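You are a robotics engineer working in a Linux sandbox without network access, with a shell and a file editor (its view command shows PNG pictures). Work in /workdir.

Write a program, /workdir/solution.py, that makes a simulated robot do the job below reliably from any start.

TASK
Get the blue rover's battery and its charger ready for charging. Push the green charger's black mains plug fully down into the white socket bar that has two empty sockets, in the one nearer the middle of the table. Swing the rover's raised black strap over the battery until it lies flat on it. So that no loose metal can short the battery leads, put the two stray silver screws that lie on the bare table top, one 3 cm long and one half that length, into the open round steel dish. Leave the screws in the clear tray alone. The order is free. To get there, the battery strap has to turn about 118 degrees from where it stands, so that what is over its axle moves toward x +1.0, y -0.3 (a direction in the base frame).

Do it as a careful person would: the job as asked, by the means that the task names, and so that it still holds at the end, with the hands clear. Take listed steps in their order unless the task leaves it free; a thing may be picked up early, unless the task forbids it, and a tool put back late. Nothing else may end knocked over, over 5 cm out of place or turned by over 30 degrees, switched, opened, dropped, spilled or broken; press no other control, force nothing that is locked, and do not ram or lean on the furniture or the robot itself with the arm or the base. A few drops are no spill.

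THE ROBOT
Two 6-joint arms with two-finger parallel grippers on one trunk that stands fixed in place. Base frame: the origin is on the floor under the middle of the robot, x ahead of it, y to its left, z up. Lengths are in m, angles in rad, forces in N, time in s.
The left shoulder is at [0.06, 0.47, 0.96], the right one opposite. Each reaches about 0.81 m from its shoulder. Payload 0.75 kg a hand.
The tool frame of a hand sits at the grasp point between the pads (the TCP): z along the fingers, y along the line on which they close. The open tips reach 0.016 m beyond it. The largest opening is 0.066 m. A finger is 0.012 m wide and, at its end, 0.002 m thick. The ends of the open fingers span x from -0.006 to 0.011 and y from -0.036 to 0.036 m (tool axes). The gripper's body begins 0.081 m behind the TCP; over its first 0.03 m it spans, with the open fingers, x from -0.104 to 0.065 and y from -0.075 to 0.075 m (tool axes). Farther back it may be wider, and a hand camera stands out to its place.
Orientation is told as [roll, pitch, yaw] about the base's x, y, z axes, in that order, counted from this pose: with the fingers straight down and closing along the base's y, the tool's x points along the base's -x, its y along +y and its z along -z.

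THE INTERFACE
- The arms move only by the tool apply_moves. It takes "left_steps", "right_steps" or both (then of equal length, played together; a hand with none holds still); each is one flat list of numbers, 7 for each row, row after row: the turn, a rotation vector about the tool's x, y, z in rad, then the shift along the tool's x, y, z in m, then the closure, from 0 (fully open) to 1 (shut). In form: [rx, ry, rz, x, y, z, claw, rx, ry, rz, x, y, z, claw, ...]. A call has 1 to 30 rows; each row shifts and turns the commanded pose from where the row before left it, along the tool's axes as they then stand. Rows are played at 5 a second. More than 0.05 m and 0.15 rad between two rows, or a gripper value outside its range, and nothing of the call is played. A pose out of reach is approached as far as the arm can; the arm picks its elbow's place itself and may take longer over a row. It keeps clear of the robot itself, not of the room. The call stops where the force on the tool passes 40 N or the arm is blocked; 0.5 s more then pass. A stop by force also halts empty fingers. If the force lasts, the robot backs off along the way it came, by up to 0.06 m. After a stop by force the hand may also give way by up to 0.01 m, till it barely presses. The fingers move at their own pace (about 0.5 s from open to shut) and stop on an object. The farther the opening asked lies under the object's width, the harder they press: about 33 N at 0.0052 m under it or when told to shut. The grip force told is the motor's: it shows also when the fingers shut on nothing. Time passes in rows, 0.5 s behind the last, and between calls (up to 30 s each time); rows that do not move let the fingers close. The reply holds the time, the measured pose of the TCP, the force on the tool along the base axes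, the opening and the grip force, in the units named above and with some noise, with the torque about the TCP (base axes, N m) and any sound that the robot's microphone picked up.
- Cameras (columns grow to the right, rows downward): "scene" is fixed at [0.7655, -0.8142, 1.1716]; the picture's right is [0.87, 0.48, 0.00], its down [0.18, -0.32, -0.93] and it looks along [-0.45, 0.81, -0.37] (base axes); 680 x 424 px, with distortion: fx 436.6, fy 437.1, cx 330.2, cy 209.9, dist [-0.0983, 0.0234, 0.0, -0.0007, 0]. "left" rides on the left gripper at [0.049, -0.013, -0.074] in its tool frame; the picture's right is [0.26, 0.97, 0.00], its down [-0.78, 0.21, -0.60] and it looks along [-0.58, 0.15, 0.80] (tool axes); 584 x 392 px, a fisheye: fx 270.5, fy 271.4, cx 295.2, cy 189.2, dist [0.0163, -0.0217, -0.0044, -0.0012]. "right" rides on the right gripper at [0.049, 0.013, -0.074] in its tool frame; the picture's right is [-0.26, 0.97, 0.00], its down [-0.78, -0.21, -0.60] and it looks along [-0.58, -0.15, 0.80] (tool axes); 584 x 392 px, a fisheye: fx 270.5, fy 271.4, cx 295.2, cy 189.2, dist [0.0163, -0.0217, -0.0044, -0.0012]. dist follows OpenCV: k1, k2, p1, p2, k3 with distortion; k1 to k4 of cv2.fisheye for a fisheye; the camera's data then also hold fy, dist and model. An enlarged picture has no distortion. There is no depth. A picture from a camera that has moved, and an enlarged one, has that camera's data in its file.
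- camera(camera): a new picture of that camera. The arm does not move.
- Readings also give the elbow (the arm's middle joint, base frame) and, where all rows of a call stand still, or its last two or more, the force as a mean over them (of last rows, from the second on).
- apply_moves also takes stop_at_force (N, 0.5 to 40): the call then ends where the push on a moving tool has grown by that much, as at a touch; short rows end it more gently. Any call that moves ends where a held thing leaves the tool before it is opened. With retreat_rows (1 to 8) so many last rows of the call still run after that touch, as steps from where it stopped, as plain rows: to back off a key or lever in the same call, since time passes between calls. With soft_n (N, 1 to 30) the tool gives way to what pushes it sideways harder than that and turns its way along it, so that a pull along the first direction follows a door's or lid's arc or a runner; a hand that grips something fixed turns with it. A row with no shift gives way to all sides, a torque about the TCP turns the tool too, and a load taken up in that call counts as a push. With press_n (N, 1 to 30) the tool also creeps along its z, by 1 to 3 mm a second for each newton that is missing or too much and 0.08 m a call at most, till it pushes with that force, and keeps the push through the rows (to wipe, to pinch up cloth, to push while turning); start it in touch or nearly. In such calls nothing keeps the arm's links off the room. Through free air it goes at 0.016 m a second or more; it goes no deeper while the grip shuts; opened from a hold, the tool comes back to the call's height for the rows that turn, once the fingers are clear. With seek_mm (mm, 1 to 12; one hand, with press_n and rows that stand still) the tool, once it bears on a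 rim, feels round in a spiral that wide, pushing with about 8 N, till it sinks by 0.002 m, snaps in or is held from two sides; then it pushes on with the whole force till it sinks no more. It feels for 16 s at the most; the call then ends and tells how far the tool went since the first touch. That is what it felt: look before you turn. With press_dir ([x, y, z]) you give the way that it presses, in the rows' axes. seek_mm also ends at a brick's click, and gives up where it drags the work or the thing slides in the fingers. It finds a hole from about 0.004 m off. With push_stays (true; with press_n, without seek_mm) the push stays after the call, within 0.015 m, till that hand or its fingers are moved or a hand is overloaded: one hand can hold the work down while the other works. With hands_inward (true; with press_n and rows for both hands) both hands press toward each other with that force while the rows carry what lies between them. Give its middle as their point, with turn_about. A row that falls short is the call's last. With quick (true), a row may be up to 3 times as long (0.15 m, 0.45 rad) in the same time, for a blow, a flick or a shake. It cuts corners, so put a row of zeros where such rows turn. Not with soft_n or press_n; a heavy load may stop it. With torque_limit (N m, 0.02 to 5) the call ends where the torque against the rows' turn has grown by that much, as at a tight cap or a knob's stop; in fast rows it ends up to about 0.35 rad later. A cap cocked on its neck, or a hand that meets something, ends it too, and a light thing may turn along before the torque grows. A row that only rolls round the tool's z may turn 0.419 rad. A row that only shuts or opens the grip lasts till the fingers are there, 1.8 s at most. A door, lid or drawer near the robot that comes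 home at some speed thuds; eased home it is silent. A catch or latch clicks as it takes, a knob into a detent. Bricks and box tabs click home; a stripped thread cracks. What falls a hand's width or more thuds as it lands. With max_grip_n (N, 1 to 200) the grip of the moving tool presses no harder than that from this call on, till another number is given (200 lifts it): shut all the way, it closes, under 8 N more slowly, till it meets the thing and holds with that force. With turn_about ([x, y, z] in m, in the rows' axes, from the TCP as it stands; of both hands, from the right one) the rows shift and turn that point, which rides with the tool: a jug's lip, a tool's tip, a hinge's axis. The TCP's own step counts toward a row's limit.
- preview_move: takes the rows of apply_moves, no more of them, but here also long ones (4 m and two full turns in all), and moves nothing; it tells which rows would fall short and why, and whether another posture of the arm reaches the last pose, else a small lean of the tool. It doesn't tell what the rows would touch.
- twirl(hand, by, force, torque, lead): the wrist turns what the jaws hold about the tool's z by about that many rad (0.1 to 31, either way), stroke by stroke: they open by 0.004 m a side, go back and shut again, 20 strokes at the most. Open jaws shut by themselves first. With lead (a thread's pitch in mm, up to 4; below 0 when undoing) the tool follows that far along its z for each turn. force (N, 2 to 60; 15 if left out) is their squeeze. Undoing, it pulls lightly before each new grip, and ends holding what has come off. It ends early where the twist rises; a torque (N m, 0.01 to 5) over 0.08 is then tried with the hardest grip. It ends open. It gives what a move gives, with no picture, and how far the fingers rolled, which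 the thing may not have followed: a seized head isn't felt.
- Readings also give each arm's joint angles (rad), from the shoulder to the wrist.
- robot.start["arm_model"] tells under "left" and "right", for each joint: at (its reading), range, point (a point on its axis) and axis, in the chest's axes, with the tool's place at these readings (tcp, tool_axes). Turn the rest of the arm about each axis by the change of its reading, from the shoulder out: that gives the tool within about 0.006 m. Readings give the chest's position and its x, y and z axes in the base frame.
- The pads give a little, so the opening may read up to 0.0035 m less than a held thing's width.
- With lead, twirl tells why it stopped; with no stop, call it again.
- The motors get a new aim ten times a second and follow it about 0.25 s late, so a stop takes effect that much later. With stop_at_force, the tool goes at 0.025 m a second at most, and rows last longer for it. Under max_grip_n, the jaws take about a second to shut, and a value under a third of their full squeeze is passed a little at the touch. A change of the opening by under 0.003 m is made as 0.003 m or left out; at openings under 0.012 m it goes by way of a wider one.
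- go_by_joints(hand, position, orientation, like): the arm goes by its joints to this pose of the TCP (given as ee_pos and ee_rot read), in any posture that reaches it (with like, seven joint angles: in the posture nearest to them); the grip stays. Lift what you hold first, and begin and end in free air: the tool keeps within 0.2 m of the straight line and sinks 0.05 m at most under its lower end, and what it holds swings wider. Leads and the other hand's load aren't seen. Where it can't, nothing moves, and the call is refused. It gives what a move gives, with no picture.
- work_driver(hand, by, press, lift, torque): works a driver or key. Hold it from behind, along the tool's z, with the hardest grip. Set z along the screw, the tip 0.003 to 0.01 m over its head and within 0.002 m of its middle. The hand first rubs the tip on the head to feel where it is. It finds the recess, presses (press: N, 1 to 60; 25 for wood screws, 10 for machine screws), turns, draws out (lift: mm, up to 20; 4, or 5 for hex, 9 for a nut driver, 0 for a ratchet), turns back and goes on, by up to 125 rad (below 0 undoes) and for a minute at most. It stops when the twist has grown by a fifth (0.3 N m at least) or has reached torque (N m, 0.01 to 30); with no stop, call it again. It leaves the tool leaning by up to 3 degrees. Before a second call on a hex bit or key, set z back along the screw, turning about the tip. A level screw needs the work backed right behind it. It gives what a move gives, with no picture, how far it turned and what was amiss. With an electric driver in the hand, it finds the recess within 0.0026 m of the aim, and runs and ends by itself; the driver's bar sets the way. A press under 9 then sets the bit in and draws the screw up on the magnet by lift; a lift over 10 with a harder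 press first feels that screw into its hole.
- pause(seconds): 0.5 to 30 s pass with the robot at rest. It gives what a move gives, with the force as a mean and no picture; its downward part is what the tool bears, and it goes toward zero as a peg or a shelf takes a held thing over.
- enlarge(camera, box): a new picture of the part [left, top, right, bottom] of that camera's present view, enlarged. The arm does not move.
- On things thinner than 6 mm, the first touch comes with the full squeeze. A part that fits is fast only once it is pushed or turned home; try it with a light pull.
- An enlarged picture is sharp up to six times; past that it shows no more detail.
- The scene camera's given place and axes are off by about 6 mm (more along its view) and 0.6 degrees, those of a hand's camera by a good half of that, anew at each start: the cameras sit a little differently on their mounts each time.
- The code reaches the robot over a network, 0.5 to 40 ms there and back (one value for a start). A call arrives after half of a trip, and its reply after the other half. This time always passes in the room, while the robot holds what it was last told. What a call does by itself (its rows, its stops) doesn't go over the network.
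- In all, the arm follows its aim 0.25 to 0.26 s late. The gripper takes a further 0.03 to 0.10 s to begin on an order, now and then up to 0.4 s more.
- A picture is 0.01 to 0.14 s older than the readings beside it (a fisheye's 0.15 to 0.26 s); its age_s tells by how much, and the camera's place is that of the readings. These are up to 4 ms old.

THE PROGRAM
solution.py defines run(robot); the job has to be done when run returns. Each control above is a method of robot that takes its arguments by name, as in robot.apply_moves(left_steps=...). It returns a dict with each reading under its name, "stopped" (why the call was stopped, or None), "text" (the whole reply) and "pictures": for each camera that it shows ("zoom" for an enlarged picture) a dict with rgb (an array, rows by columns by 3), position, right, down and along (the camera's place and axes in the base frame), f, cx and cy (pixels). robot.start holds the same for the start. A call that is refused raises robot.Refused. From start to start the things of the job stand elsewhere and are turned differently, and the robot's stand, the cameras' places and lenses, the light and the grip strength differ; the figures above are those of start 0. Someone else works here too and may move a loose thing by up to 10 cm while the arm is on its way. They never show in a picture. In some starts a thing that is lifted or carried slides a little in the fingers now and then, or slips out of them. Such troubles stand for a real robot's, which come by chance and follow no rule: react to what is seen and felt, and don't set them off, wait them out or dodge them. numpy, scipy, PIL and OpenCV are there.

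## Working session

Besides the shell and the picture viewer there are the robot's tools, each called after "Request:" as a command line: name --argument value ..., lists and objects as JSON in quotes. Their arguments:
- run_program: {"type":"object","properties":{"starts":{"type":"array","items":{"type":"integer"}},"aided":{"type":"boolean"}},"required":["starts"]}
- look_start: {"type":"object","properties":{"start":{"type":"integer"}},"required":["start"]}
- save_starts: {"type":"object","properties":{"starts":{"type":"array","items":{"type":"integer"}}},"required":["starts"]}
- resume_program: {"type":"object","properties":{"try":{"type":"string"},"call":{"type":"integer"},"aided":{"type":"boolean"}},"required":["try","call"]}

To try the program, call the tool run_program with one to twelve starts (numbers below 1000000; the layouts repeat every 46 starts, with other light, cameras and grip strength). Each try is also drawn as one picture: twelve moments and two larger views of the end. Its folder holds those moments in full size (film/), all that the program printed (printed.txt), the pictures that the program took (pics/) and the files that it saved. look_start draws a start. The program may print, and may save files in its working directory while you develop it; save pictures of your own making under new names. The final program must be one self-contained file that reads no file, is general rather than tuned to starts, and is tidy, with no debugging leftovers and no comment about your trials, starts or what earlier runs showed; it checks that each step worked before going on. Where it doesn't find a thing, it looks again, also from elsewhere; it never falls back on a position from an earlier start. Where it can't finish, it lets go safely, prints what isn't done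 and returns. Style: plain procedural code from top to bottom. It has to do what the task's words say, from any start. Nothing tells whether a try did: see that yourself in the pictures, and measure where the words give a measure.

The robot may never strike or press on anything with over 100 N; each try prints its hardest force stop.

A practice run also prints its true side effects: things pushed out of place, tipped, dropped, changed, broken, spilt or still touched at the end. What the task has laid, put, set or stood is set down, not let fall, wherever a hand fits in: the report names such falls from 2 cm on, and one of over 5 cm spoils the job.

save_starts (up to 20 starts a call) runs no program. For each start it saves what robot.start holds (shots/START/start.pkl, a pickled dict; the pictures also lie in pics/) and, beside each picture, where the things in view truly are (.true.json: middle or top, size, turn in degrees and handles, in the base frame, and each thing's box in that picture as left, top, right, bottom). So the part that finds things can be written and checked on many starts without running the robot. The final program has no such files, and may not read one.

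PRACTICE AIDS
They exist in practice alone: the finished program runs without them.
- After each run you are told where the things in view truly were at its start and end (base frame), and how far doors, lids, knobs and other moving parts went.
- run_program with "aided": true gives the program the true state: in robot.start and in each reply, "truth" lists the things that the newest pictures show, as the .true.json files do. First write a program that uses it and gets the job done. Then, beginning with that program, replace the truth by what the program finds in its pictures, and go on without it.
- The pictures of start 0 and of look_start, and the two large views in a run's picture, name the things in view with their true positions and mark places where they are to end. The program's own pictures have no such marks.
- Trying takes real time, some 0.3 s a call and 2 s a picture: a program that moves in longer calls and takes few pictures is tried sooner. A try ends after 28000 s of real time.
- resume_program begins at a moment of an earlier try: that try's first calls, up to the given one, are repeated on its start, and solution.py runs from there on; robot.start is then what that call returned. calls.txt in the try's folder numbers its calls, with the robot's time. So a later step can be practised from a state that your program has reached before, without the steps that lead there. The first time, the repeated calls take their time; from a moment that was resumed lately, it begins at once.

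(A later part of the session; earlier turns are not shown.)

Request:
run_program --starts '[0,1,2]' --aided true

```text
start 0: the program ran to its end; ended at 81 s after 123 calls; force stops 0; side effects: none; picture: runs/004_start0/film.png
truly, at the start (base frame, m): battery charger plug middle [0.516, -0.228, 0.761], turned -20.0 degrees; socket middle [0.402, -0.31, 0.768], turned 90.0 degrees; battery strap middle [0.522, 0.259, 0.88], turned to 120.0 degrees (shut -3.0, open 170.0); long screw middle [0.581, -0.152, 0.742], turned -73.0 degrees; steel parts dish middle [0.619, -0.243, 0.752], turned 154.0 degrees; short screw middle [0.492, -0.411, 0.742], turned 83.0 degrees; balance wire middle [0.5, 0.121, 0.798]; balance wire middle [0.503, 0.119, 0.799]; balance wire middle [0.506, 0.118, 0.798]; balance wire middle [0.508, 0.118, 0.798]; balance board middle [0.39, 0.055, 0.744], turned 90.0 degrees; start button middle [0.457, -0.038, 0.788], slid to -0.0 (shut 0.0, open 0.002); balance board lead middle [0.394, 0.011, 0.746]; battery power lead middle [0.534, 0.092, 0.799]; battery return lead middle [0.545, 0.09, 0.796]; charger mode switch middle [0.457, -0.08, 0.789], slid to 0.0 (shut 0.0, open 0.01)
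truly, at the end (base frame, m): battery charger plug middle [0.516, -0.228, 0.761], turned -20.0 degrees; socket middle [0.402, -0.31, 0.768], turned 90.0 degrees; battery strap middle [0.522, 0.259, 0.88], turned to 120.0 degrees (shut -3.0, open 170.0); long screw middle [0.581, -0.152, 0.742], turned -73.0 degrees; steel parts dish middle [0.619, -0.243, 0.752], turned 154.0 degrees; short screw middle [0.492, -0.411, 0.742], turned 83.0 degrees; battery charger cord middle [0.499, -0.24, 0.754]; charge current dial middle [0.458, -0.121, 0.793], turned to 0.0 degrees (shut 0.0, open 180.0); charger mode switch middle [0.457, -0.08, 0.789], slid to 0.0 (shut 0.0, open 0.01); main switch middle [0.655, -0.04, 0.774], slid to 0.0 (shut 0.0, open 0.01); yellow battery plug middle [0.55, -0.021, 0.747], turned -90.0 degrees; battery charger middle [0.435, -0.085, 0.762], turned 90.0 degrees; start button middle [0.457, -0.038, 0.788], slid to -0.0 (shut 0.0, open 0.002); switch box middle [0.655, -0.02, 0.755], turned 90.0 degrees; cross screwdriver middle [0.74, -0.23, 0.755], turned 95.0 degrees; white balance plug middle [0.506, 0.023, 0.743], turned 40.0 degrees
truly, parts that move: battery strap turns from -3 (shut) to 170 (open) degrees: 120 at the start, 120 to 120 on the way, 120 at the end; start button slides from 0 (shut) to 2 (open) mm: -0 at the start, -0 to -0 on the way, -0 at the end; charger mode switch slides from 0 (shut) to 10 (open) mm: 0 at the start, 0 to 0 on the way, 0 at the end; drive wheel turns from 0 (shut) to 360 (open) degrees: 0 at the start, 0 to 0 on the way, 0 at the end; charge current dial turns from 0 (shut) to 180 (open) degrees: 0 at the start, 0 to 0 on the way, 0 at the end; main switch slides from 0 (shut) to 10 (open) mm: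 0 at the start, 0 to 0 on the way, 0 at the end; kitchen scale tare button slides from 0 (shut) to 2 (open) mm: -0 at the start, -0 to -0 on the way, -0 at the end
676] [19.3, 12.5, -2.3] 57.4
1 1 [0.5719, -0.1665, 0.8354] [0.025, -0.017, -2.681] [25.8, 16.8, -2.8] 58.2
1 1 [0.5724, -0.1675, 0.8358] [0.025, -0.017, -2.683] [6.2, 4.7, -6.5] 58.9
1 -1 [0.5726, -0.1675, 0.8361] [0.025, -0.017, -2.683] [-1.6, -0.4, -6.6] 59.6
1 -1 [0.5736, -0.1669, 0.8387] [0.025, -0.011, -2.683] [-1.6, -1.3, -5.5] 60.3
1 -1 [0.5738, -0.1656, 0.8417] [0.023, -0.005, -2.683] [-0.7, -1.0, -4.1] 61.0
1 -1 [0.5737, -0.1627, 0.8496] [0.023, 0.005, -2.679] [-8.3, -4.9, -2.5] 61.8
1 -1 [0.5747, -0.1605, 0.858] [0.021, 0.019, -2.677] [-5.9, -3.8, 1.8] 62.6
1 -1 [0.5734, -0.1594, 0.8539] [0.022, 0.012, -2.676] [-11.5, -7.6, -0.2] 63.5
1 1 [0.5738, -0.1594, 0.8549] [0.023, 0.016, -2.676] [-4.8, -3.1, 1.3] 64.2
1 1 [0.5738, -0.1594, 0.8548] [0.023, 0.016, -2.676] [0.2, 0.7, 1.5] 65.0
1 1 [0.574, -0.1601, 0.8548] [0.022, 0.014, -2.674] [6.9, 4.2, 2.1] 65.7
1 1 [0.5722, -0.1636, 0.8419] [0.024, -0.007, -2.678] [19.1, 12.5, -0.2] 66.4
1 1 [0.5725, -0.166, 0.8389] [0.025, -0.012, -2.681] [21.5, 13.7, -1.5] 67.1
1 1 [0.5733, -0.1672, 0.8388] [0.025, -0.012, -2.682] [6.2, 3.6, -4.0] 67.8
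2 1 [0.5722, -0.1681, 0.8329] [0.024, -0.019, -2.683] [19.6, 11.9, -4.5] 68.8
2 1 [0.5725, -0.1684, 0.8326] [0.024, -0.017, -2.684] [27.0, 16.4, -3.8] 69.5
2 1 [0.5733, -0.1683, 0.8319] [0.024, -0.014, -2.684] [25.7, 16.4, -2.2] 70.2
2 1 [0.5728, -0.1687, 0.8276] [0.024, -0.018, -2.684] [29.8, 18.5, -3.5] 70.9
2 1 [0.5733, -0.1687, 0.8267] [0.024, -0.016, -2.684] [28.1, 17.8, -2.7] 71.6
2 1 [0.5736, -0.1686, 0.8268] [0.024, -0.014, -2.685] [19.8, 12.4, -1.4] 72.3
2 -1 [0.5742, -0.1682, 0.8291] [0.025, -0.01, -2.684] [-8.6, -4.7, -6.7] 73.1
2 -1 [0.5742, -0.1684, 0.8308] [0.025, -0.01, -2.684] [-8.1, -4.7, -5.9] 73.8
2 -1 [0.5738, -0.1687, 0.8312] [0.024, -0.014, -2.684] [1.9, 1.9, -6.5] 74.5
2 -1 [0.573, -0.1691, 0.8315] [0.024, -0.016, -2.684] [2.0, 2.0, -6.5] 75.2
2 -1 [0.5741, -0.1685, 0.8375] [0.024, -0.011, -2.684] [-6.9, -4.9, -6.3] 76.0
2 -1 [0.5752, -0.168, 0.8431] [0.025, -0.003, -2.684] [15.9, 10.6, -1.8] 76.7
2 1 [0.5739, -0.1687, 0.8395] [0.024, -0.01, -2.684] [22.5, 14.3, -0.5] 77.4
2 1 [0.574, -0.1686, 0.8396] [0.024, -0.009, -2.684] [6.2, 3.6, -1.7] 78.1
2 1 [0.575, -0.1681, 0.8398] [0.025, -0.003, -2.684] [11.2, 7.7, -1.0] 78.8
2 1 [0.5733, -0.169, 0.8305] [0.025, -0.014, -2.684] [14.2, 8.9, -3.7] 79.6
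2 1 [0.5726, -0.1696, 0.8268] [0.024, -0.017, -2.684] [10.5, 5.8, -5.0] 80.3
2 1 [0.5728, -0.1695, 0.8252] [0.024, -0.016, -2.684] [30.1, 17.2, -2.1] 81.0

start 1: the program ran to its end; ended at 81 s after 123 calls; force stops 2, the hardest at 40 N; side effects: none; picture: runs/004_start1/film.png
truly, at the start (base frame, m): battery charger plug middle [0.551, -0.242, 0.761], turned -173.0 degrees; socket middle [0.402, -0.31, 0.768], turned 90.0 degrees; battery strap middle [0.522, 0.259, 0.88], turned to 120.0 degrees (shut -3.0, open 170.0); long screw middle [0.609, -0.078, 0.742], turned -84.0 degrees; steel parts dish middle [0.649, -0.225, 0.752], turned 78.0 degrees; short screw middle [0.552, -0.317, 0.742], turned 160.0 degrees; motor nut middle [0.491, 0.228, 0.827], turned 75.0 degrees; balance wire middle [0.5, 0.121, 0.798]; balance wire middle [0.503, 0.119, 0.799]; balance wire middle [0.506, 0.118, 0.798]; balance wire middle [0.508, 0.118, 0.798]; balance board middle [0.39, 0.055, 0.744], turned 90.0 degrees; battery power lead middle [0.534, 0.092, 0.799]; balance board lead middle [0.394, 0.011, 0.746]; drive wheel middle [0.443, 0.258, 0.778], turned to 0.0 degrees (shut 0.0, open 360.0); start button middle [0.457, -0.038, 0.788], slid to -0.0 (shut 0.0, open 0.002)
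truly, at the end (base frame, m): battery charger plug middle [0.551, -0.242, 0.761], turned -173.0 degrees; socket middle [0.402, -0.31, 0.768], turned 90.0 degrees; battery strap middle [0.522, 0.259, 0.88], turned to 120.0 degrees (shut -3.0, open 170.0); long screw middle [0.609, -0.078, 0.742], turned -84.0 degrees; steel parts dish middle [0.649, -0.225, 0.752], turned 78.0 degrees; short screw middle [0.552, -0.317, 0.742], turned 160.0 degrees; battery charger cord middle [0.492, -0.199, 0.753]; charge current dial middle [0.458, -0.121, 0.793], turned to 0.0 degrees (shut 0.0, open 180.0); charger mode switch middle [0.457, -0.08, 0.789], slid to 0.0 (shut 0.0, open 0.01); main switch middle [0.655, -0.04, 0.774], slid to 0.0 (shut 0.0, open 0.01); yellow battery plug middle [0.55, -0.021, 0.747], turned -90.0 degrees; battery charger middle [0.435, -0.085, 0.762], turned 90.0 degrees; start button middle [0.457, -0.038, 0.788], slid to -0.0 (shut 0.0, open 0.002); switch box middle [0.655, -0.02, 0.755], turned 90.0 degrees; cross screwdriver middle [0.74, -0.23, 0.755], turned 95.0 degrees; white balance plug middle [0.506, 0.022, 0.743], turned 40.0 degrees
truly, parts that move: battery strap turns from -3 (shut) to 170 (open) degrees: 120 at the start, 120 to 120 on the way, 120 at the end; drive wheel turns from 0 (shut) to 360 (open) degrees: 0 at the start, 0 to 0 on the way, 0 at the end; start button slides from 0 (shut) to 2 (open) mm: -0 at the start, -0 to -0 on the way, -0 at the end; charge current dial turns from 0 (shut) to 180 (open) degrees: 0 at the start, 0 to 0 on the way, 0 at the end; charger mode switch slides from 0 (shut) to 10 (open) mm: 0 at the start, 0 to 0 on the way, 0 at the end; main switch slides from 0 (shut) to 10 (open) mm: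 0 at the start, 0 to 0 on the way, 0 at the end; kitchen scale tare button slides from 0 (shut) to 2 (open) mm: -0 at the start, -0 to -0 on the way, -0 at the end
9] [0.002, 0.0, -2.677] [-2.2, -0.9, -1.7] 56.3
1 1 [0.5774, -0.1592, 0.8678] [0.0, 0.038, -2.683] [-11.8, -6.1, 3.3] 57.1
1 1 [0.5779, -0.1602, 0.879] [-0.001, 0.052, -2.684] [-22.8, -12.0, 6.7] 57.8
1 -1 [0.5781, -0.1604, 0.8799] [-0.001, 0.052, -2.684] [-31.5, -17.8, 5.6] 58.5
1 -1 [0.5786, -0.1601, 0.8763] [-0.001, 0.052, -2.686] [-3.0, -2.8, 7.8] 59.2
1 -1 [0.5803, -0.158, 0.8905] [-0.003, 0.077, -2.686] [-14.8, -9.8, 10.9] 60.0
1 -1 [0.5783, -0.1576, 0.8814] [-0.002, 0.061, -2.683] [-5.4, -4.3, 10.7] 60.8
1 -1 [0.5773, -0.1564, 0.8807] [-0.002, 0.059, -2.679] [-14.8, -9.2, 8.1] 61.5
1 -1 [0.5761, -0.156, 0.8754] [0.0, 0.052, -2.679] [-27.0, -17.0, 3.2] 62.4
1 1 [0.5764, -0.1554, 0.8775] [0.0, 0.056, -2.674] [-21.6, -13.4, 4.3] 63.2
1 1 [0.5757, -0.156, 0.8715] [0.0, 0.047, -2.674] [-1.5, 0.3, 6.2] 63.9
1 1 [0.5765, -0.1567, 0.8764] [-0.002, 0.052, -2.677] [-28.0, -16.1, 4.3] 64.7
1 1 [0.5758, -0.1586, 0.8666] [0.0, 0.038, -2.679] [-19.5, -12.4, 2.6] 65.5
1 1 [0.5769, -0.1593, 0.872] [0.0, 0.046, -2.682] [-26.8, -16.3, 1.8] 66.2
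1 1 [0.5776, -0.1609, 0.8694] [0.0, 0.042, -2.684] [-2.0, -0.8, 6.0] 66.9
2 1 [0.5765, -0.1617, 0.86] [0.0, 0.028, -2.685] [6.3, 4.3, 4.2] 67.6
2 1 [0.5765, -0.162, 0.8584] [0.0, 0.026, -2.686] [0.5, 1.3, 2.9] 68.4
2 1 [0.5753, -0.1629, 0.8475] [0.002, 0.012, -2.686] [13.5, 9.6, 2.0] 69.2
2 1 [0.5764, -0.1622, 0.8504] [0.002, 0.021, -2.686] [-22.0, -13.4, -1.0] 69.9
2 1 [0.5772, -0.1619, 0.8483] [0.002, 0.023, -2.686] [9.3, 6.3, 2.6] 70.8
2 1 [0.5742, -0.1639, 0.8313] [0.003, -0.002, -2.686] [22.4, 13.5, -1.9] 71.8
2 -1 [0.5734, -0.1644, 0.832] [0.003, -0.003, -2.686] [-10.2, -6.1, -5.7] 72.5
2 -1 [0.5736, -0.1644, 0.8357] [0.003, -0.002, -2.686] [-11.6, -5.9, -4.1] 73.2
2 -1 [0.5751, -0.1638, 0.8428] [0.003, 0.007, -2.686] [-14.4, -8.5, -3.4] 74.0
2 -1 [0.5753, -0.1634, 0.8468] [0.002, 0.01, -2.686] [15.0, 9.3, 1.3] 74.7
2 -1 [0.5771, -0.1625, 0.8595] [0.002, 0.028, -2.688] [-21.4, -12.1, 0.3] 75.4
2 -1 [0.576, -0.1635, 0.8564] [0.002, 0.021, -2.688] [-17.9, -11.3, -1.6] 76.3
2 1 [0.5757, -0.1634, 0.8516] [0.002, 0.016, -2.688] [3.2, 1.9, 0.2] 77.2
2 1 [0.5766, -0.163, 0.8551] [0.002, 0.024, -2.688] [-21.7, -12.2, -0.1] 77.9
2 1 [0.5758, -0.1633, 0.8475] [0.002, 0.016, -2.688] [-5.2, -3.4, -0.3] 78.8
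2 1 [0.5749, -0.1642, 0.8387] [0.004, 0.004, -2.688] [20.0, 11.9, 0.0] 79.5
2 1 [0.5752, -0.1642, 0.8382] [0.004, 0.005, -2.688] [16.9, 10.0, 0.0] 80.2
2 1 [0.5751, -0.1643, 0.8382] [0.004, 0.005, -2.688] [-0.7, -0.5, -1.2] 80.9

start 2: the program ran to its end; ended at 86 s after 123 calls; force stops 4, the hardest at 40 N; side effects: none; picture: runs/004_start2/film.png
truly, at the start (base frame, m): battery charger plug middle [0.48, -0.255, 0.761], turned 48.0 degrees; socket middle [0.352, -0.26, 0.768], turned 90.0 degrees; battery strap middle [0.472, 0.309, 0.88], turned to 120.0 degrees (shut -3.0, open 170.0); long screw middle [0.528, -0.125, 0.742], turned -172.0 degrees; steel parts dish middle [0.59, -0.2, 0.752], turned 90.0 degrees; short screw middle [0.532, -0.286, 0.742], turned 72.0 degrees; charge current dial middle [0.408, -0.071, 0.793], turned to 0.0 degrees (shut 0.0, open 180.0); charger mode switch middle [0.407, -0.03, 0.789], slid to 0.0 (shut 0.0, open 0.01); battery charger cord middle [0.467, -0.204, 0.754]; battery charger middle [0.385, -0.035, 0.762], turned 90.0 degrees; start button middle [0.407, 0.012, 0.788], slid to -0.0 (shut 0.0, open 0.002); balance wire middle [0.45, 0.171, 0.798]; balance wire middle [0.453, 0.169, 0.799]; balance board middle [0.34, 0.105, 0.744], turned 90.0 degrees; balance wire middle [0.456, 0.168, 0.798]; balance board lead middle [0.344, 0.061, 0.746]
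truly, at the end (base frame, m): battery charger plug middle [0.48, -0.255, 0.761], turned 48.0 degrees; socket middle [0.352, -0.26, 0.768], turned 90.0 degrees; battery strap middle [0.472, 0.309, 0.88], turned to 120.0 degrees (shut -3.0, open 170.0); long screw middle [0.528, -0.125, 0.742], turned -172.0 degrees; steel parts dish middle [0.59, -0.2, 0.752], turned 90.0 degrees; short screw middle [0.532, -0.286, 0.742], turned 72.0 degrees; battery charger cord middle [0.467, -0.204, 0.754]; charge current dial middle [0.408, -0.071, 0.793], turned to 0.0 degrees (shut 0.0, open 180.0); charger mode switch middle [0.407, -0.03, 0.789], slid to 0.0 (shut 0.0, open 0.01); main switch middle [0.605, 0.01, 0.774], slid to 0.0 (shut 0.0, open 0.01); yellow battery plug middle [0.5, 0.029, 0.747], turned -90.0 degrees; wire offcut middle [0.675, -0.068, 0.741], turned 48.0 degrees; battery charger middle [0.385, -0.035, 0.762], turned 90.0 degrees; switch box middle [0.605, 0.03, 0.755], turned 90.0 degrees; start button middle [0.407, 0.012, 0.788], slid to -0.0 (shut 0.0, open 0.002); cross screwdriver middle [0.69, -0.18, 0.755], turned 95.0 degrees
truly, parts that move: battery strap turns from -3 (shut) to 170 (open) degrees: 120 at the start, 120 to 120 on the way, 120 at the end; charge current dial turns from 0 (shut) to 180 (open) degrees: 0 at the start, 0 to 0 on the way, 0 at the end; charger mode switch slides from 0 (shut) to 10 (open) mm: 0 at the start, 0 to 0 on the way, 0 at the end; start button slides from 0 (shut) to 2 (open) mm: -0 at the start, -0 to -0 on the way, -0 at the end; drive wheel turns from 0 (shut) to 360 (open) degrees: 0 at the start, 0 to 0 on the way, 0 at the end; main switch slides from 0 (shut) to 10 (open) mm: 0 at the start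, 0 to 0 on the way, 0 at the end; kitchen scale tare button slides from 0 (shut) to 2 (open) mm: -0 at the start, -0 to -0 on the way, -0 at the end
63, -2.552] [4.3, 3.0, 5.3] 60.8
1 1 [0.5238, -0.1094, 0.8094] [0.028, -0.07, -2.555] [6.5, 5.9, 4.3] 61.6
1 1 [0.5238, -0.1095, 0.8092] [0.028, -0.07, -2.555] [6.3, 4.9, 3.6] 62.3
1 -1 [0.5238, -0.1096, 0.8099] [0.028, -0.07, -2.555] [-23.2, -17.8, 1.4] 63.1
1 -1 [0.5235, -0.1076, 0.8126] [0.026, -0.064, -2.553] [-23.7, -20.2, 2.6] 63.8
1 -1 [0.5231, -0.1061, 0.815] [0.026, -0.059, -2.554] [-24.9, -19.5, 3.7] 64.6
1 -1 [0.5238, -0.103, 0.822] [0.026, -0.047, -2.555] [-27.4, -23.0, 5.6] 65.3
1 -1 [0.5258, -0.0996, 0.8374] [0.023, -0.023, -2.555] [-15.0, -11.0, 1.4] 66.3
1 -1 [0.524, -0.101, 0.8289] [0.025, -0.036, -2.555] [-8.3, -7.1, -1.0] 67.1
1 1 [0.5243, -0.1006, 0.8303] [0.024, -0.035, -2.555] [-7.6, -6.7, -1.0] 67.9
1 1 [0.5244, -0.1025, 0.8265] [0.024, -0.042, -2.555] [12.8, 10.9, -0.2] 68.7
1 1 [0.5256, -0.1038, 0.827] [0.024, -0.04, -2.555] [-12.3, -9.8, -1.9] 69.5
1 1 [0.5268, -0.1053, 0.8274] [0.024, -0.04, -2.555] [-10.1, -7.4, -2.5] 70.2
1 1 [0.5274, -0.1059, 0.8274] [0.024, -0.04, -2.555] [8.5, 8.2, -0.4] 70.9
1 1 [0.5256, -0.1092, 0.8145] [0.026, -0.058, -2.559] [25.7, 20.0, -4.9] 71.7
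2 1 [0.5254, -0.1093, 0.8126] [0.026, -0.06, -2.558] [26.4, 21.3, -4.0] 72.5
2 1 [0.5258, -0.11, 0.8119] [0.026, -0.06, -2.558] [16.9, 13.6, -5.1] 73.2
2 1 [0.5258, -0.11, 0.8122] [0.026, -0.058, -2.559] [-0.1, -0.6, -4.5] 73.9
2 1 [0.5256, -0.1102, 0.8075] [0.026, -0.059, -2.559] [27.1, 20.8, -4.2] 74.7
2 1 [0.5257, -0.1101, 0.8076] [0.026, -0.057, -2.558] [11.8, 9.6, -4.1] 75.4
2 1 [0.5252, -0.1106, 0.8023] [0.026, -0.06, -2.559] [29.5, 23.7, -4.5] 76.2
2 -1 [0.5251, -0.1107, 0.8027] [0.026, -0.06, -2.559] [7.7, 6.4, -6.7] 77.0
2 -1 [0.5244, -0.1115, 0.8041] [0.026, -0.065, -2.559] [-3.3, -2.7, -6.9] 77.7
2 -1 [0.5243, -0.1116, 0.8046] [0.026, -0.065, -2.559] [1.7, 1.7, -7.8] 78.4
2 -1 [0.5284, -0.1085, 0.8233] [0.024, -0.038, -2.56] [-14.3, -10.8, -2.8] 79.2
2 -1 [0.5282, -0.1087, 0.8236] [0.025, -0.042, -2.56] [17.0, 13.3, -0.7] 80.1
2 -1 [0.5276, -0.1091, 0.822] [0.025, -0.045, -2.56] [0.1, 0.1, -5.0] 80.9
2 1 [0.5292, -0.1083, 0.8262] [0.024, -0.036, -2.56] [10.3, 9.0, -0.8] 81.8
2 1 [0.528, -0.109, 0.8203] [0.024, -0.044, -2.56] [20.0, 15.9, -1.6] 82.6
2 1 [0.5276, -0.1094, 0.8166] [0.024, -0.045, -2.561] [21.2, 17.8, -2.1] 83.3
2 1 [0.5276, -0.1094, 0.8166] [0.024, -0.045, -2.561] [2.7, 1.4, -2.0] 84.1
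2 1 [0.5288, -0.1085, 0.8163] [0.025, -0.038, -2.56] [17.0, 13.6, -0.2] 84.8
2 1 [0.5287, -0.1087, 0.8141] [0.025, -0.04, -2.56] [17.8, 14.5, 0.2] 85.5
```

```bash
cd /workdir; ls runs runs/*start2
```

```text
runs:
003_start0
004_start0
004_start1
004_start2

runs/004_start2:
calls.txt
film
film.png
log.pkl
pics
printed.txt
solution.py
```

```bash
cd /workdir; head -29 runs/004_start1/printed.txt | cut -c1-200; grep -v None runs/004_start2/printed.txt | head -8| cut -c1-300; sed -n 30,48p runs/004_start0/printed.txt
```

```text
[0.5, -0.2, 1.05] (0, 0, 0) [0.5002, -0.1993, 1.0495] [-0.002, 0.0, 0.0] [13.2, 8.5, 8.4] None
[0.5, -0.2, 1.05] (0, 0.5, 0) [0.5032, -0.1974, 1.0467] [0.011, 0.087, 0.0] [-8.8, -4.2, -8.8] None
[0.5, -0.2, 0.95] (0, 0.5, 0) [0.5078, -0.1945, 1.0249] [0.04, 0.136, 0.003] [-18.7, -8.6, -21.2] None
[0.5, -0.2, 0.95] (0, 0, 0) [0.4855, -0.2117, 0.9396] [-0.05, 0.084, 0.0] [21.7, 12.5, 1.5] None
[0.5, -0.2, 0.87] (0, 0, 0) [0.5014, -0.1991, 0.8893] [0.012, -0.024, 0.0] [5.0, 2.2, 6.6] None
[0.5, -0.2, 0.95] (0, 0, 0) [0.4966, -0.2014, 0.9278] [-0.021, 0.028, -0.002] [-5.3, -4.3, -8.6] None
[0.4, -0.3, 0.95] (0, 0, 0) [0.4013, -0.2973, 0.9546] [0.003, 0.0, 0.003] [16.0, 8.7, 1.4] None
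[0.4, -0.3, 0.85] (0, 0, 0) [0.4051, -0.2984, 0.8636] [0.019, -0.033, 0.004] [1.6, 2.5, 7.2] None
[0.4, -0.3, 0.85] (0, 0, 0.7) [0.4003, -0.3008, 0.849] [0.005, -0.005, 0.691] [3.7, 1.5, 6.8] None
[0.4, -0.3, 0.85] (0, 0, 1.4) [0.3983, -0.3012, 0.8482] [0.004, 0.004, 1.398] [-2.4, -1.3, 4.2] None
[0.4, -0.3, 0.85] (0, 0, 0.7) [0.3979, -0.301, 0.8482] [-0.001, 0.009, 0.71] [-3.9, -3.5, 1.4] None
[0.5, -0.3, 0.85] (0, 0, 0.7) [0.4987, -0.2975, 0.8502] [0.0, -0.002, 0.698] [-18.2, -6.2, -0.2] None
[0.6, -0.3, 0.85] (0, 0, 1.4) [0.5997, -0.3004, 0.8485] [0.009, 0.002, 1.398] [-24.8, -6.7, -0.1] None
[0.6, -0.3, 0.85] (0, 0, 2.2) [0.6018, -0.3001, 0.8485] [-0.002, -0.002, 2.197] [-16.4, -4.1, -0.2] None
[0.6, -0.2, 0.85] (0, 0, 2.9) [0.6035, -0.209, 0.8821] [-0.028, 0.04, 2.847] [-27.6, -13.2, 13.5] None
[0.65, -0.1, 0.85] (0, 0, 2.2) [0.6054, -0.2081, 0.8813] [-0.035, 0.045, 2.847] [-5.9, -3.6, 14.9] None
[0.6, -0.1, 0.9] (0, 0, 1.0) [0.6052, -0.2055, 0.8888] [-0.051, 0.052, 2.782] [-32.0, -16.1, 10.6] None
[0.6, -0.1, 0.9] (0, 0, 0) [0.6033, -0.2056, 0.8913] [-0.047, 0.047, 2.782] [-18.0, -9.3, -1.3] stopped in row 1 (right hand): the force on the tool passed its limit at 40 N (the readings are from aft
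[0.6, -0.1, 0.9] (0, 0, -1.0) [0.6041, -0.2031, 0.8889] [-0.045, 0.054, 2.897] [5.3, 2.3, 0.3] None
[0.55, -0.1, 0.85] (0, 0, -1.6) [0.5808, -0.161, 0.8766] [-0.014, 0.054, -2.697] [3.5, 1.2, 1.5] None
[0.55, -0.2, 0.85] (0, 0, -1.6) [0.5806, -0.1601, 0.89] [-0.016, 0.072, -2.691] [-16.9, -11.3, 4.3] None
[0.55, -0.2, 0.85] (0, 0, -0.8) [0.5803, -0.1593, 0.8907] [-0.016, 0.072, -2.691] [-17.3, -10.9, 4.0] None
[0.55, -0.2, 0.85] (0.3, 0, 0) [0.5778, -0.1589, 0.8794] [-0.009, 0.054, -2.686] [4.0, 2.2, 4.0] None
[0.55, -0.2, 0.85] (-0.3, 0, 0) [0.5782, -0.1585, 0.8826] [-0.009, 0.059, -2.686] [-4.9, -3.2, 5.2] None
[0.55, -0.2, 0.85] (0, 0.4, 0) [0.5771, -0.1571, 0.8799] [-0.007, 0.056, -2.683] [5.2, 2.6, 4.4] None
[0.45, -0.2, 0.87] (0, -0.3, 0) [0.5762, -0.1573, 0.8736] [-0.007, 0.046, -2.683] [9.1, 4.7, 2.3] None
[0.4, -0.1, 0.9] (0, 0, 0) [0.5721, -0.1583, 0.8545] [0.0, 0.016, -2.679] [11.3, 6.3, -4.5] None
[0.35, -0.2, 0.95] (0, 0, 0) [0.5711, -0.1577, 0.8542] [0.0, 0.016, -2.677] [28.0, 16.5, -2.0] None
[0.5, -0.2, 0.95] (0, 0, 0) [0.5701, -0.157, 0.8546] [0.0, 0.014, -2.675] [28.0, 16.4, -1.6] None
[0.55, -0.2, 0.85] (0.3, 0, 0) [0.5202, -0.1116, 0.8331] [0.007, -0.026, -2.557] [-15.5, -11.2, -2.6] stopped in row 2 (right hand): the force on the tool passed its limit at 40 N (the readings are from after the stop); the commanded pose is now the measured one
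0 1 [0.5141, -0.109, 0.8269] [0.021, -0.036, -2.545] [-12.9, -11.7, -3.9] 44.6
0 1 [0.5168, -0.1068, 0.8366] [0.023, -0.022, -2.545] [-23.1, -19.7, -2.7] 45.5
0 1 [0.5195, -0.1045, 0.8419] [0.023, -0.014, -2.545] [-27.2, -22.5, -0.8] 46.2
0 1 [0.5207, -0.1035, 0.8413] [0.023, -0.014, -2.545] [-27.1, -21.5, -0.8] 47.0
0 1 [0.5225, -0.102, 0.8418] [0.023, -0.014, -2.547] [-26.7, -22.2, -0.7] 47.7
0 1 [0.5238, -0.1008, 0.8414] [0.023, -0.014, -2.547] [-25.1, -20.6, -1.0] 48.5
0 -1 [0.5207, -0.1038, 0.828] [0.025, -0.038, -2.546] [22.3, 16.5, 0.1] 49.3
0 1 [0.5657, -0.1647, 0.8401] [0.023, -0.016, -2.674] [-9.7, -6.9, -5.9] 41.5
0 1 [0.5681, -0.1626, 0.8492] [0.021, 0.0, -2.674] [-17.5, -11.6, -3.3] 42.2
0 1 [0.5719, -0.1601, 0.8597] [0.019, 0.018, -2.676] [-22.5, -14.6, -0.7] 43.0
0 1 [0.5738, -0.1589, 0.8592] [0.019, 0.018, -2.676] [-11.2, -6.8, 0.9] 43.7
0 1 [0.574, -0.1587, 0.8592] [0.019, 0.019, -2.676] [-9.2, -7.4, 1.7] 44.4
0 1 [0.574, -0.1586, 0.8593] [0.019, 0.019, -2.676] [-8.3, -5.6, 2.0] 45.1
0 -1 [0.5693, -0.1616, 0.8391] [0.023, -0.02, -2.676] [16.8, 9.6, -4.6] 45.8
0 -1 [0.5666, -0.1633, 0.836] [0.024, -0.022, -2.674] [29.7, 18.3, -2.5] 47.0
0 -1 [0.5649, -0.164, 0.8348] [0.024, -0.022, -2.674] [33.1, 20.2, -1.8] 47.8
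0 -1 [0.5633, -0.1645, 0.8362] [0.024, -0.021, -2.674] [32.9, 20.1, -2.3] 48.5
0 -1 [0.5621, -0.1653, 0.8355] [0.024, -0.023, -2.674] [33.5, 20.1, -1.2] 49.2
0 -1 [0.56, -0.1664, 0.8364] [0.024, -0.021, -2.674] [32.7, 20.2, -1.5] 49.9
0 1 [0.5613, -0.1656, 0.84] [0.025, -0.014, -2.674] [-8.4, -6.0, -7.1] 50.7
0 1 [0.5647, -0.1637, 0.8507] [0.023, 0.005, -2.674] [-19.6, -12.7, -3.8] 51.4
0 1 [0.5678, -0.1615, 0.86] [0.021, 0.019, -2.673] [-28.7, -17.6, -2.4] 52.1
0 1 [0.5699, -0.1601, 0.8597] [0.021, 0.021, -2.676] [-26.3, -16.9, -0.8] 52.8
0 1 [0.5713, -0.1593, 0.8602] [0.021, 0.019, -2.676] [-25.4, -15.2, -1.4] 53.5
0 1 [0.5735, -0.1578, 0.8596] [0.021, 0.021, -2.677] [-13.4, -8.3, 0.6] 54.2
1 1 [0.5734, -0.1579, 0.8598] [0.021, 0.019, -2.676] [-7.6, -3.6, 1.3] 55.0
```

```bash
cd /workdir; python3 - <<'E'
import pickle
st,log=pickle.load(open('runs/004_start1/log.pkl','rb'))
for i in (1,2,14,15,16,19,21):
    t=log[i]['last']['text']
    print(i,[l for l in t.split('\n') if not l.startswith('left_') and not l.startswith('chest') and 'force' not in l[:22] and 'moment' not in l and 'grip' not in l[:12]]);print()
print(log[1]['last'].keys()); print(log[1]['read'].keys())
E
```

```text
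1 ['t: 5.2', 'right_ee_pos: [0.5032, -0.1974, 1.0467]', 'right_ee_rot: [0.011, 0.087, 0.0]', 'right_joint angles: [0.531, 0.859, 0.0, 0.246, 0.063, 2.105, 0.56]', 'right_elbow: [0.2889, -0.3352, 1.111]', 'right hand out of reach, approached as far as the arm can: row 2 (row 2: the arm is stretched; short by 0.001 m and 0.122 rad)', "right joints allow a turn about the tool's z of: [2.443, -3.491]"]

2 ['t: 6.1', 'right_ee_pos: [0.5078, -0.1945, 1.0249]', 'right_ee_rot: [0.04, 0.136, 0.003]', 'right_joint angles: [0.513, 0.887, 0.0, 0.276, 0.117, 2.077, 0.564]', 'right_elbow: [0.2951, -0.337, 1.1039]', 'right hand out of reach, approached as far as the arm can: row 2 (row 2: joint 5 at its end (1 is at the shoulder); short by 0.023 m and 0.105 rad)', "right joints allow a turn about the tool's z of: [2.443, -3.491]"]

14 ['t: 28.0', 'right_ee_pos: [0.6035, -0.209, 0.8821]', 'right_ee_rot: [-0.028, 0.04, 2.847]', 'right_joint angles: [0.45, 1.14, 0.0, 0.262, -0.007, 1.691, -2.398]', 'right_elbow: [0.3279, -0.3411, 1.031]', 'right hand out of reach, approached as far as the arm can: row 6 (row 6: joint 2 at its end (1 is at the shoulder); short by 0.008 m and 0.052 rad)', "right joints allow a turn about the tool's z of: [5.411, -0.524]"]

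15 ['t: 28.8', 'right_ee_pos: [0.6054, -0.2081, 0.8813]', 'right_ee_rot: [-0.035, 0.045, 2.847]', 'right_joint angles: [0.45, 1.161, 0.0, 0.225, -0.005, 1.7, -2.398]', 'right_elbow: [0.329, -0.3399, 1.025]', 'right hand out of reach, approached as far as the arm can: row 1 (row 1: joint 2 at its end (1 is at the shoulder); short by 0.024 m and 0.122 rad)', "right joints allow a turn about the tool's z of: [5.411, -0.524]"]

16 ['t: 29.5', 'right_ee_pos: [0.6052, -0.2055, 0.8888]', 'right_ee_rot: [-0.051, 0.052, 2.782]', 'right_joint angles: [0.454, 1.11, 0.0, 0.298, -0.005, 1.658, -2.33]', 'right_elbow: [0.3252, -0.341, 1.0399]', 'right hand out of reach, approached as far as the arm can: row 1 (row 1: the arm is stretched; short by 0.005 m and 0.07 rad)', "right joints allow a turn about the tool's z of: [5.236, -0.698]"]

19 ['t: 32.8', 'right_ee_pos: [0.5808, -0.161, 0.8766]', 'right_ee_rot: [-0.014, 0.054, -2.697]', 'right_joint angles: [0.532, 1.154, 0.0, 0.253, 0.009, 1.679, -3.054]', 'right_elbow: [0.317, -0.3189, 1.0269]', 'right hand out of reach, approached as far as the arm can: row 6 (row 6: joint 6 at its end (1 is at the shoulder); short by 0.003 m and 0.07 rad)', "right joints allow a turn about the tool's z of: [6.109, 0.0]", 'stops so far: 1, the hardest at 40 N']

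21 ['t: 34.5', 'right_ee_pos: [0.5803, -0.1593, 0.8907]', 'right_ee_rot: [-0.016, 0.072, -2.691]', 'right_joint angles: [0.536, 1.119, 0.0, 0.276, 0.009, 1.672, -3.058]', 'right_elbow: [0.315, -0.319, 1.0369]', 'right hand out of reach, approached as far as the arm can: row 1 (row 1: joint 6 at its end (1 is at the shoulder); short by 0.005 m and 0.122 rad)', "right joints allow a turn about the tool's z of: [6.109, 0.0]", 'stops so far: 1, the hardest at 40 N']

dict_keys(['stopped', 'text', 't', 'left_ee_pos', 'left_ee_rot', 'left_wrist_force', 'left_moment', 'left_grip_width', 'left_gripper_force', 'left_joint angles', 'left_elbow', 'right_ee_pos', 'right_ee_rot', 'right_wrist_force', 'right_moment', 'right_grip_width', 'right_gripper_force', 'right_joint angles', 'right_elbow', 'right hand out of reach, approached as far as the arm can', "right joints allow a turn about the tool's z of", 'chest position', 'chest axes', 'truth'])
dict_keys(['stopped', 'text', 'taken', 'truth'])
```

```bash
cd /workdir; cat > dev/geo.py <<'E'
import numpy as np, cv2, pickle, json
from scipy.spatial.transform import Rotation as Rot
R0=np.diag([-1.,1,-1])
def rpy(r,p,y): return Rot.from_euler('xyz',[r,p,y]).as_matrix()@R0
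def pose(r,h): return np.array(r[h+'_ee_pos']), rpy(*r[h+'_ee_rot'])
def camR(p): 
    M=np.array([p['right'],p['down'],p['along']],float).T
    u,s,v=np.linalg.svd(M); return u@v
def K(p): return np.array([[p['f'],0,p['cx']],[0,p.get('fy',p['f']),p['cy']],[0,0,1.]])
def rays(p,uv):
    uv=np.asarray(uv,float).reshape(-1,1,2)
    m=p.get('model')
    if m=='fisheye': n=cv2.fisheye.undistortPoints(uv,K(p),np.array(p['dist'],float)).reshape(-1,2)
    elif m=='radial': n=cv2.undistortPoints(uv,K(p),np.array(p['dist'],float)).reshape(-1,2)
    else: n=(uv.reshape(-1,2)-[p['cx'],p['cy']])/p['f']
    d=np.c_[n,np.ones(len(n))]; return d/np.linalg.norm(d,axis=1,keepdims=True)
def proj_c(p,X):
    X=np.asarray(X,float).reshape(-1,3); m=p.get('model')
    if m=='fisheye':
        r=np.hypot(X[:,0],X[:,1]); th=np.arctan2(r,X[:,2]); k=p['dist']; t2=th*th
        s=th*(1+t2*(k[0]+t2*(k[1]+t2*(k[2]+t2*k[3]))))/np.maximum(r,1e-12)
        return np.c_[X[:,0]*s*p['f']+p['cx'],X[:,1]*s*p['fy']+p['cy']]
    if m=='radial': return cv2.projectPoints(X,np.zeros(3),np.zeros(3),K(p),np.array(p['dist'],float))[0].reshape(-1,2)
    return X[:,:2]/X[:,2:]*p['f']+[p['cx'],p['cy']]
def proj(p,X): return proj_c(p,(np.asarray(X,float).reshape(-1,3)-p['position'])@camR(p))
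def fk(model,q,chest=np.array([0,0,0.96])):
    R=np.eye(3);t=np.zeros(3)
    for j in range(7):
        a=np.array(model['axis'][j]);
        if not a.any(): continue
        a=a/np.linalg.norm(a); c=np.array(model['point'][j])
        Q=Rot.from_rotvec(a*(q[j]-model['at'][j])).as_matrix()
        t=t+R@(c-Q@c); R=R@Q
    return chest+t+R@np.array(model['tcp']), R@np.array(model['tool_axes']).T
E
cat > dev/ba.py <<'E'
import sys; sys.path.insert(0,'/workdir/dev')
from geo import *
from scipy.optimize import least_squares
from scipy.sparse import lil_matrix
def topview(p,z=0.76,res=0.0007,c=(0.52,-0.15),half=0.3):
    n=int(2*half/res); g=(np.arange(n)-n/2)*res
    X,Y=np.meshgrid(c[0]+g,c[1]-g); P=np.c_[X.ravel(),Y.ravel(),np.full(X.size,z)]
    uv=proj(p,P).reshape(n,n,2).astype(np.float32)
    im=cv2.remap(p['rgb'],uv[...,0],uv[...,1],cv2.INTER_CUBIC)
    return im,uv
def run(log,fmask):
    sift=cv2.SIFT_create(3000,contrastThreshold=0.02); F=[]
    for e in log:
        p=e['pic']; im,uv=topview(p)
        m=cv2.remap(fmask,uv[...,0],uv[...,1],cv2.INTER_NEAREST)
        kp,de=sift.detectAndCompute(cv2.cvtColor(im,cv2.COLOR_RGB2GRAY),m)
        xy=np.array([k.pt for k in kp],np.float32)
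        px=np.c_[cv2.remap(uv[...,0],xy[:,:1],xy[:,1:],cv2.INTER_LINEAR),cv2.remap(uv[...,1],xy[:,:1],xy[:,1:],cv2.INTER_LINEAR)]
        F.append((xy,px,de,rays(p,px)))
    par={}
    def find(a):
        while par.setdefault(a,a)!=a: a=par[a]
        return a
    bf=cv2.BFMatcher()
    for i in range(len(log)):
        for j in range(i):
            ms=[a for a,b in bf.knnMatch(F[i][2],F[j][2],k=2) if a.distance<0.65*b.distance and np.linalg.norm(F[i][0][a.queryIdx]-F[j][0][a.trainIdx])<70]
            if len(ms)<12: continue
            A=F[i][3][[m.queryIdx for m in ms]];B=F[j][3][[m.trainIdx for m in ms]]
            E,inl=cv2.findEssentialMat(A[:,:2]/A[:,2:],B[:,:2]/B[:,2:],np.eye(3),cv2.RANSAC,0.999,0.004)
            if inl is None: continue
            for m,o in zip(ms,inl.ravel()):
                if o: par[find((i,m.queryIdx))]=find((j,m.trainIdx))
    T={}
    for a in list(par): T.setdefault(find(a),[]).append(a)
    T=[t for t in T.values() if len(t)>=4 and len({a for a,b in t})==len(t) and np.ptp([log[a]['pic']['position'] for a,b in t],axis=0).max()>0.04]
    return F,T
def solve(log,F,T):
    C=np.array([e['pic']['position'] for e in log]);Rs=np.array([camR(e['pic']) for e in log]);n=len(log)
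    ci=np.array([a for t in T for a,b in t]);pi=np.array([k for k,t in enumerate(T) for _ in t]);D=np.array([F[a][3][b] for t in T for a,b in t])
    W=np.einsum('nij,nj->ni',Rs[ci],D);P0=C[ci]+W*((0.76-C[ci,2])/W[:,2])[:,None]
    X=np.array([np.median(P0[pi==k],0) for k in range(len(T))])
    def res(x):
        c=x[:6*n].reshape(n,6);P=x[6*n:].reshape(-1,3)
        R=Rot.from_rotvec(c[:,:3]).as_matrix()@Rs
        v=np.einsum('nji,nj->ni',R[ci],P[pi]-C[ci]-c[ci,3:]);v/=np.linalg.norm(v,axis=1,keepdims=True)
        return np.r_[(v-D).ravel()*270,(c*[1,1,1,10,10,10]).ravel()*3]
    S=lil_matrix((3*len(ci)+6*n,6*n+3*len(T)),dtype=int)
    for k in range(len(ci)): S[3*k:3*k+3,6*ci[k]:6*ci[k]+6]=1;S[3*k:3*k+3,6*n+3*pi[k]:6*n+3*pi[k]+3]=1
    for k in range(6*n): S[3*len(ci)+k,k]=1
    x=np.r_[np.zeros(6*n),X.ravel()]
    x=least_squares(res,x,jac_sparsity=S,loss='soft_l1',f_scale=1,x_scale='jac',max_nfev=40).x
    x=least_squares(res,x,jac_sparsity=S,loss='cauchy',f_scale=0.4,x_scale='jac',max_nfev=60).x
    r=np.linalg.norm(res(x)[:3*len(ci)].reshape(-1,3),axis=1)
    print('tracks',len(T),'obs',len(ci),'median res',np.median(r),'per cam',np.bincount(ci))
    c=x[:6*n].reshape(n,6)
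    return C+c[:,3:],Rot.from_rotvec(c[:,:3]).as_matrix()@Rs,x[6*n:].reshape(-1,3)
if __name__=='__main__':
    d=sys.argv[1]
    st,log=pickle.load(open(d+'/log.pkl','rb'))
    g=np.array([e['pic']['rgb'].mean(2) for e in log]); fm=(np.percentile(g,85,axis=0)>70).astype(np.uint8)
    fm=cv2.erode(fm,np.ones((11,11),np.uint8))*255
    F,T=run(log,fm); C,R,X=solve(log,F,T)
    pickle.dump((C,R,X),open(d+'/ba.pkl','wb'))
    for e,c,r in zip(log,C,R):
        p,Rt=pose(e['last'],e['hand']); Rc=camR(e['pic']); dR=r@Rc.T
        tcp=c+dR@(p-e['pic']['position'])
        print(np.round(p,3),np.round(e['last'][e['hand']+'_joint angles'],2)[[0,1,3,4,5,6]],'rot base',np.round(np.degrees(Rot.from_matrix(dR).as_rotvec()),1),'dTCP',np.round((tcp-p)*1000,1))
E
time python3 dev/ba.py runs/004_start0
```

```text
tracks 127 obs 631 median res 0.19012069783897612 per cam [69 80 75 84 55 82 30 18  5  8  4  7  4  0 12 16 16 12 15 19  0  0  1  1
  1  1  0  1  1  4  1  3  1  2  0  1  1  1]
[ 0.499 -0.199  1.052] [0.55 0.65 0.61 0.   1.87 0.56] rot base [-0.4 -1.5 -0.4] dTCP [ 0.9  0.6 -0.4]
[ 0.499 -0.199  1.051] [0.53 0.83 0.29 0.06 2.1  0.56] rot base [-0.4 -1.7 -0.7] dTCP [ 0.6  1.  -0.7]
[ 0.499 -0.2    1.036] [0.52 0.87 0.28 0.1  2.12 0.56] rot base [-0.5 -1.9 -0.5] dTCP [0.9 1.  2.1]
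[ 0.497 -0.203  0.93 ] [0.55 0.63 1.06 0.   1.5  0.55] rot base [ 0.2 -1.3  0.5] dTCP [2.1 0.5 0.6]
[ 0.504 -0.198  0.886] [0.55 0.63 1.21 0.   1.26 0.55] rot base [ 0.7 -1.2  0.8] dTCP [1.2 0.7 0.9]
[ 0.497 -0.201  0.929] [ 0.55  0.62  1.08 -0.    1.47  0.55] rot base [ 0.3 -1.3  0.5] dTCP [1.8 0.4 0.3]
[ 0.399 -0.3    0.959] [0.47 0.1  1.78 0.   1.24 0.46] rot base [ 0.2 -0.5  0.5] dTCP [ 2.4 -1.3  0.2]
[ 0.406 -0.297  0.861] [0.46 0.26 1.93 0.   0.92 0.46] rot base [ 0.8 -0.3  1.1] dTCP [1.1 2.1 1. ]
[ 0.401 -0.302  0.851] [ 0.46  0.28  1.94  0.    0.92 -0.24] rot base [ 2.2  1.  -0.5] dTCP [0.4 4.1 8.2]
[ 0.399 -0.301  0.848] [ 0.46  0.29  1.94  0.    0.92 -0.94] rot base [ 0.4 -0.3  0.7] dTCP [ 3.7 -0.6  1.5]
[ 0.399 -0.3    0.848] [ 0.46  0.29  1.94 -0.    0.92 -0.24] rot base [ 1.2  1.3 -0.3] dTCP [-1.2  5.2 12. ]
[ 0.497 -0.299  0.852] [ 0.37  0.53  1.52 -0.    1.1  -0.33] rot base [ 1.6 -1.2  0. ] dTCP [-2.7 -1.  -4.6]
[ 0.602 -0.298  0.848] [ 0.31  0.91  0.83  0.    1.41 -1.09] rot base [-1.6 -4.3  1. ] dTCP [  3.5  -3.8 -15.6]
[ 0.599 -0.301  0.839] [ 0.3   0.91  0.86  0.    1.39 -1.89] rot base [0. 0. 0.] dTCP [0. 0. 0.]
[ 0.6   -0.208  0.86 ] [ 0.45  1.17  0.28 -0.    1.68 -2.41] rot base [-0.5 -0.7  0.1] dTCP [-2.6 -1.8 -0.6]
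[ 0.601 -0.208  0.859] [ 0.45  1.18  0.26 -0.    1.68 -2.41] rot base [0.6 0.1 0.4] dTCP [-0.5 -2.1 -3.8]
[ 0.598 -0.205  0.855] [ 0.46  1.18  0.27 -0.    1.68 -2.34] rot base [-0.2 -1.   0.1] dTCP [-3.  -3.6 -0.7]
[ 0.596 -0.204  0.851] [ 0.46  1.18  0.28 -0.    1.68 -2.28] rot base [-0.6 -1.1  0.5] dTCP [-2.2 -2.6  1.2]
[ 0.596 -0.2    0.857] [ 0.47  1.18  0.27 -0.    1.68 -2.39] rot base [-0.8 -0.7  0.5] dTCP [-0.6 -1.1  0.5]
[ 0.579 -0.167  0.86 ] [ 0.53  1.2   0.23 -0.    1.7  -2.94] rot base [0.6 1.4 0.3] dTCP [ 3.7  0.1 -2.8]
[ 0.571 -0.171  0.834] [ 0.53  1.13  0.45 -0.    1.59 -3.06] rot base [0. 0. 0.] dTCP [0. 0. 0.]
[ 0.57  -0.171  0.834] [ 0.53  1.13  0.45 -0.    1.59 -3.06] rot base [0. 0. 0.] dTCP [0. 0. 0.]
[ 0.57  -0.17   0.835] [ 0.53  1.13  0.44 -0.    1.59 -3.06] rot base [-0.   0.1  0.1] dTCP [-0.2 -0.1  0.2]
[ 0.569 -0.169  0.834] [ 0.54  1.11  0.48 -0.01  1.58 -3.06] rot base [ 0.  0. -0.] dTCP [-0.   0.1  0. ]
[ 0.568 -0.168  0.834] [ 0.54  1.11  0.48 -0.01  1.58 -3.06] rot base [-0.1 -0.   0.1] dTCP [ 0.  -0.3 -0. ]
[ 0.568 -0.168  0.835] [ 0.54  1.11  0.48 -0.01  1.57 -3.06] rot base [ 0.   0.1 -0. ] dTCP [-0.1  0.   0.1]
[ 0.567 -0.168  0.835] [ 0.54  1.1   0.5  -0.01  1.56 -3.06] rot base [0. 0. 0.] dTCP [0. 0. 0.]
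[ 0.565 -0.167  0.836] [ 0.55  1.1   0.5  -0.02  1.57 -3.06] rot base [ 0. -0. -0.] dTCP [ 0.  0. -0.]
[ 0.565 -0.165  0.836] [ 0.55  1.1   0.5  -0.02  1.57 -3.06] rot base [ 0.   0.1 -0. ] dTCP [-0.1  0.1  0.1]
[ 0.574 -0.159  0.859] [ 0.55  1.18  0.26 -0.02  1.69 -3.06] rot base [-2.1  0.3  2.8] dTCP [4.6 9.3 2.9]
[ 0.56  -0.166  0.836] [ 0.55  1.05  0.59 -0.02  1.52 -3.06] rot base [ 0.1  0.1 -0.1] dTCP [-0.2  0.2  0.1]
[ 0.574 -0.158  0.86 ] [ 0.55  1.17  0.28 -0.02  1.67 -3.06] rot base [0.3 0.  0.4] dTCP [0.4 0.3 1.1]
[ 0.572 -0.168  0.836] [ 0.54  1.16  0.37 -0.02  1.63 -3.06] rot base [ 0.   0.2 -0. ] dTCP [-0.3  0.1  0.2]
[ 0.573 -0.159  0.854] [ 0.55  1.17  0.3  -0.02  1.66 -3.06] rot base [ 1.7 -0.1  1.1] dTCP [-1.8  0.3 -2.5]
[ 0.573 -0.167  0.839] [ 0.54  1.16  0.36 -0.02  1.63 -3.06] rot base [0. 0. 0.] dTCP [0. 0. 0.]
[ 0.574 -0.169  0.827] [ 0.54  1.15  0.42 -0.02  1.58 -3.06] rot base [ 0.   0.2 -0. ] dTCP [-0.3  0.1  0.3]
[ 0.575 -0.168  0.843] [ 0.54  1.15  0.36 -0.02  1.63 -3.06] rot base [-0.   0.2  0. ] dTCP [-0.3 -0.1  0.2]
[ 0.573 -0.17   0.825] [ 0.54  1.15  0.44 -0.02  1.58 -3.06] rot base [ 0.1  0.3 -0.1] dTCP [-0.5  0.3  0.5]
real	0m18.227s
user	0m24.208s
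sys	0m1.024s
```

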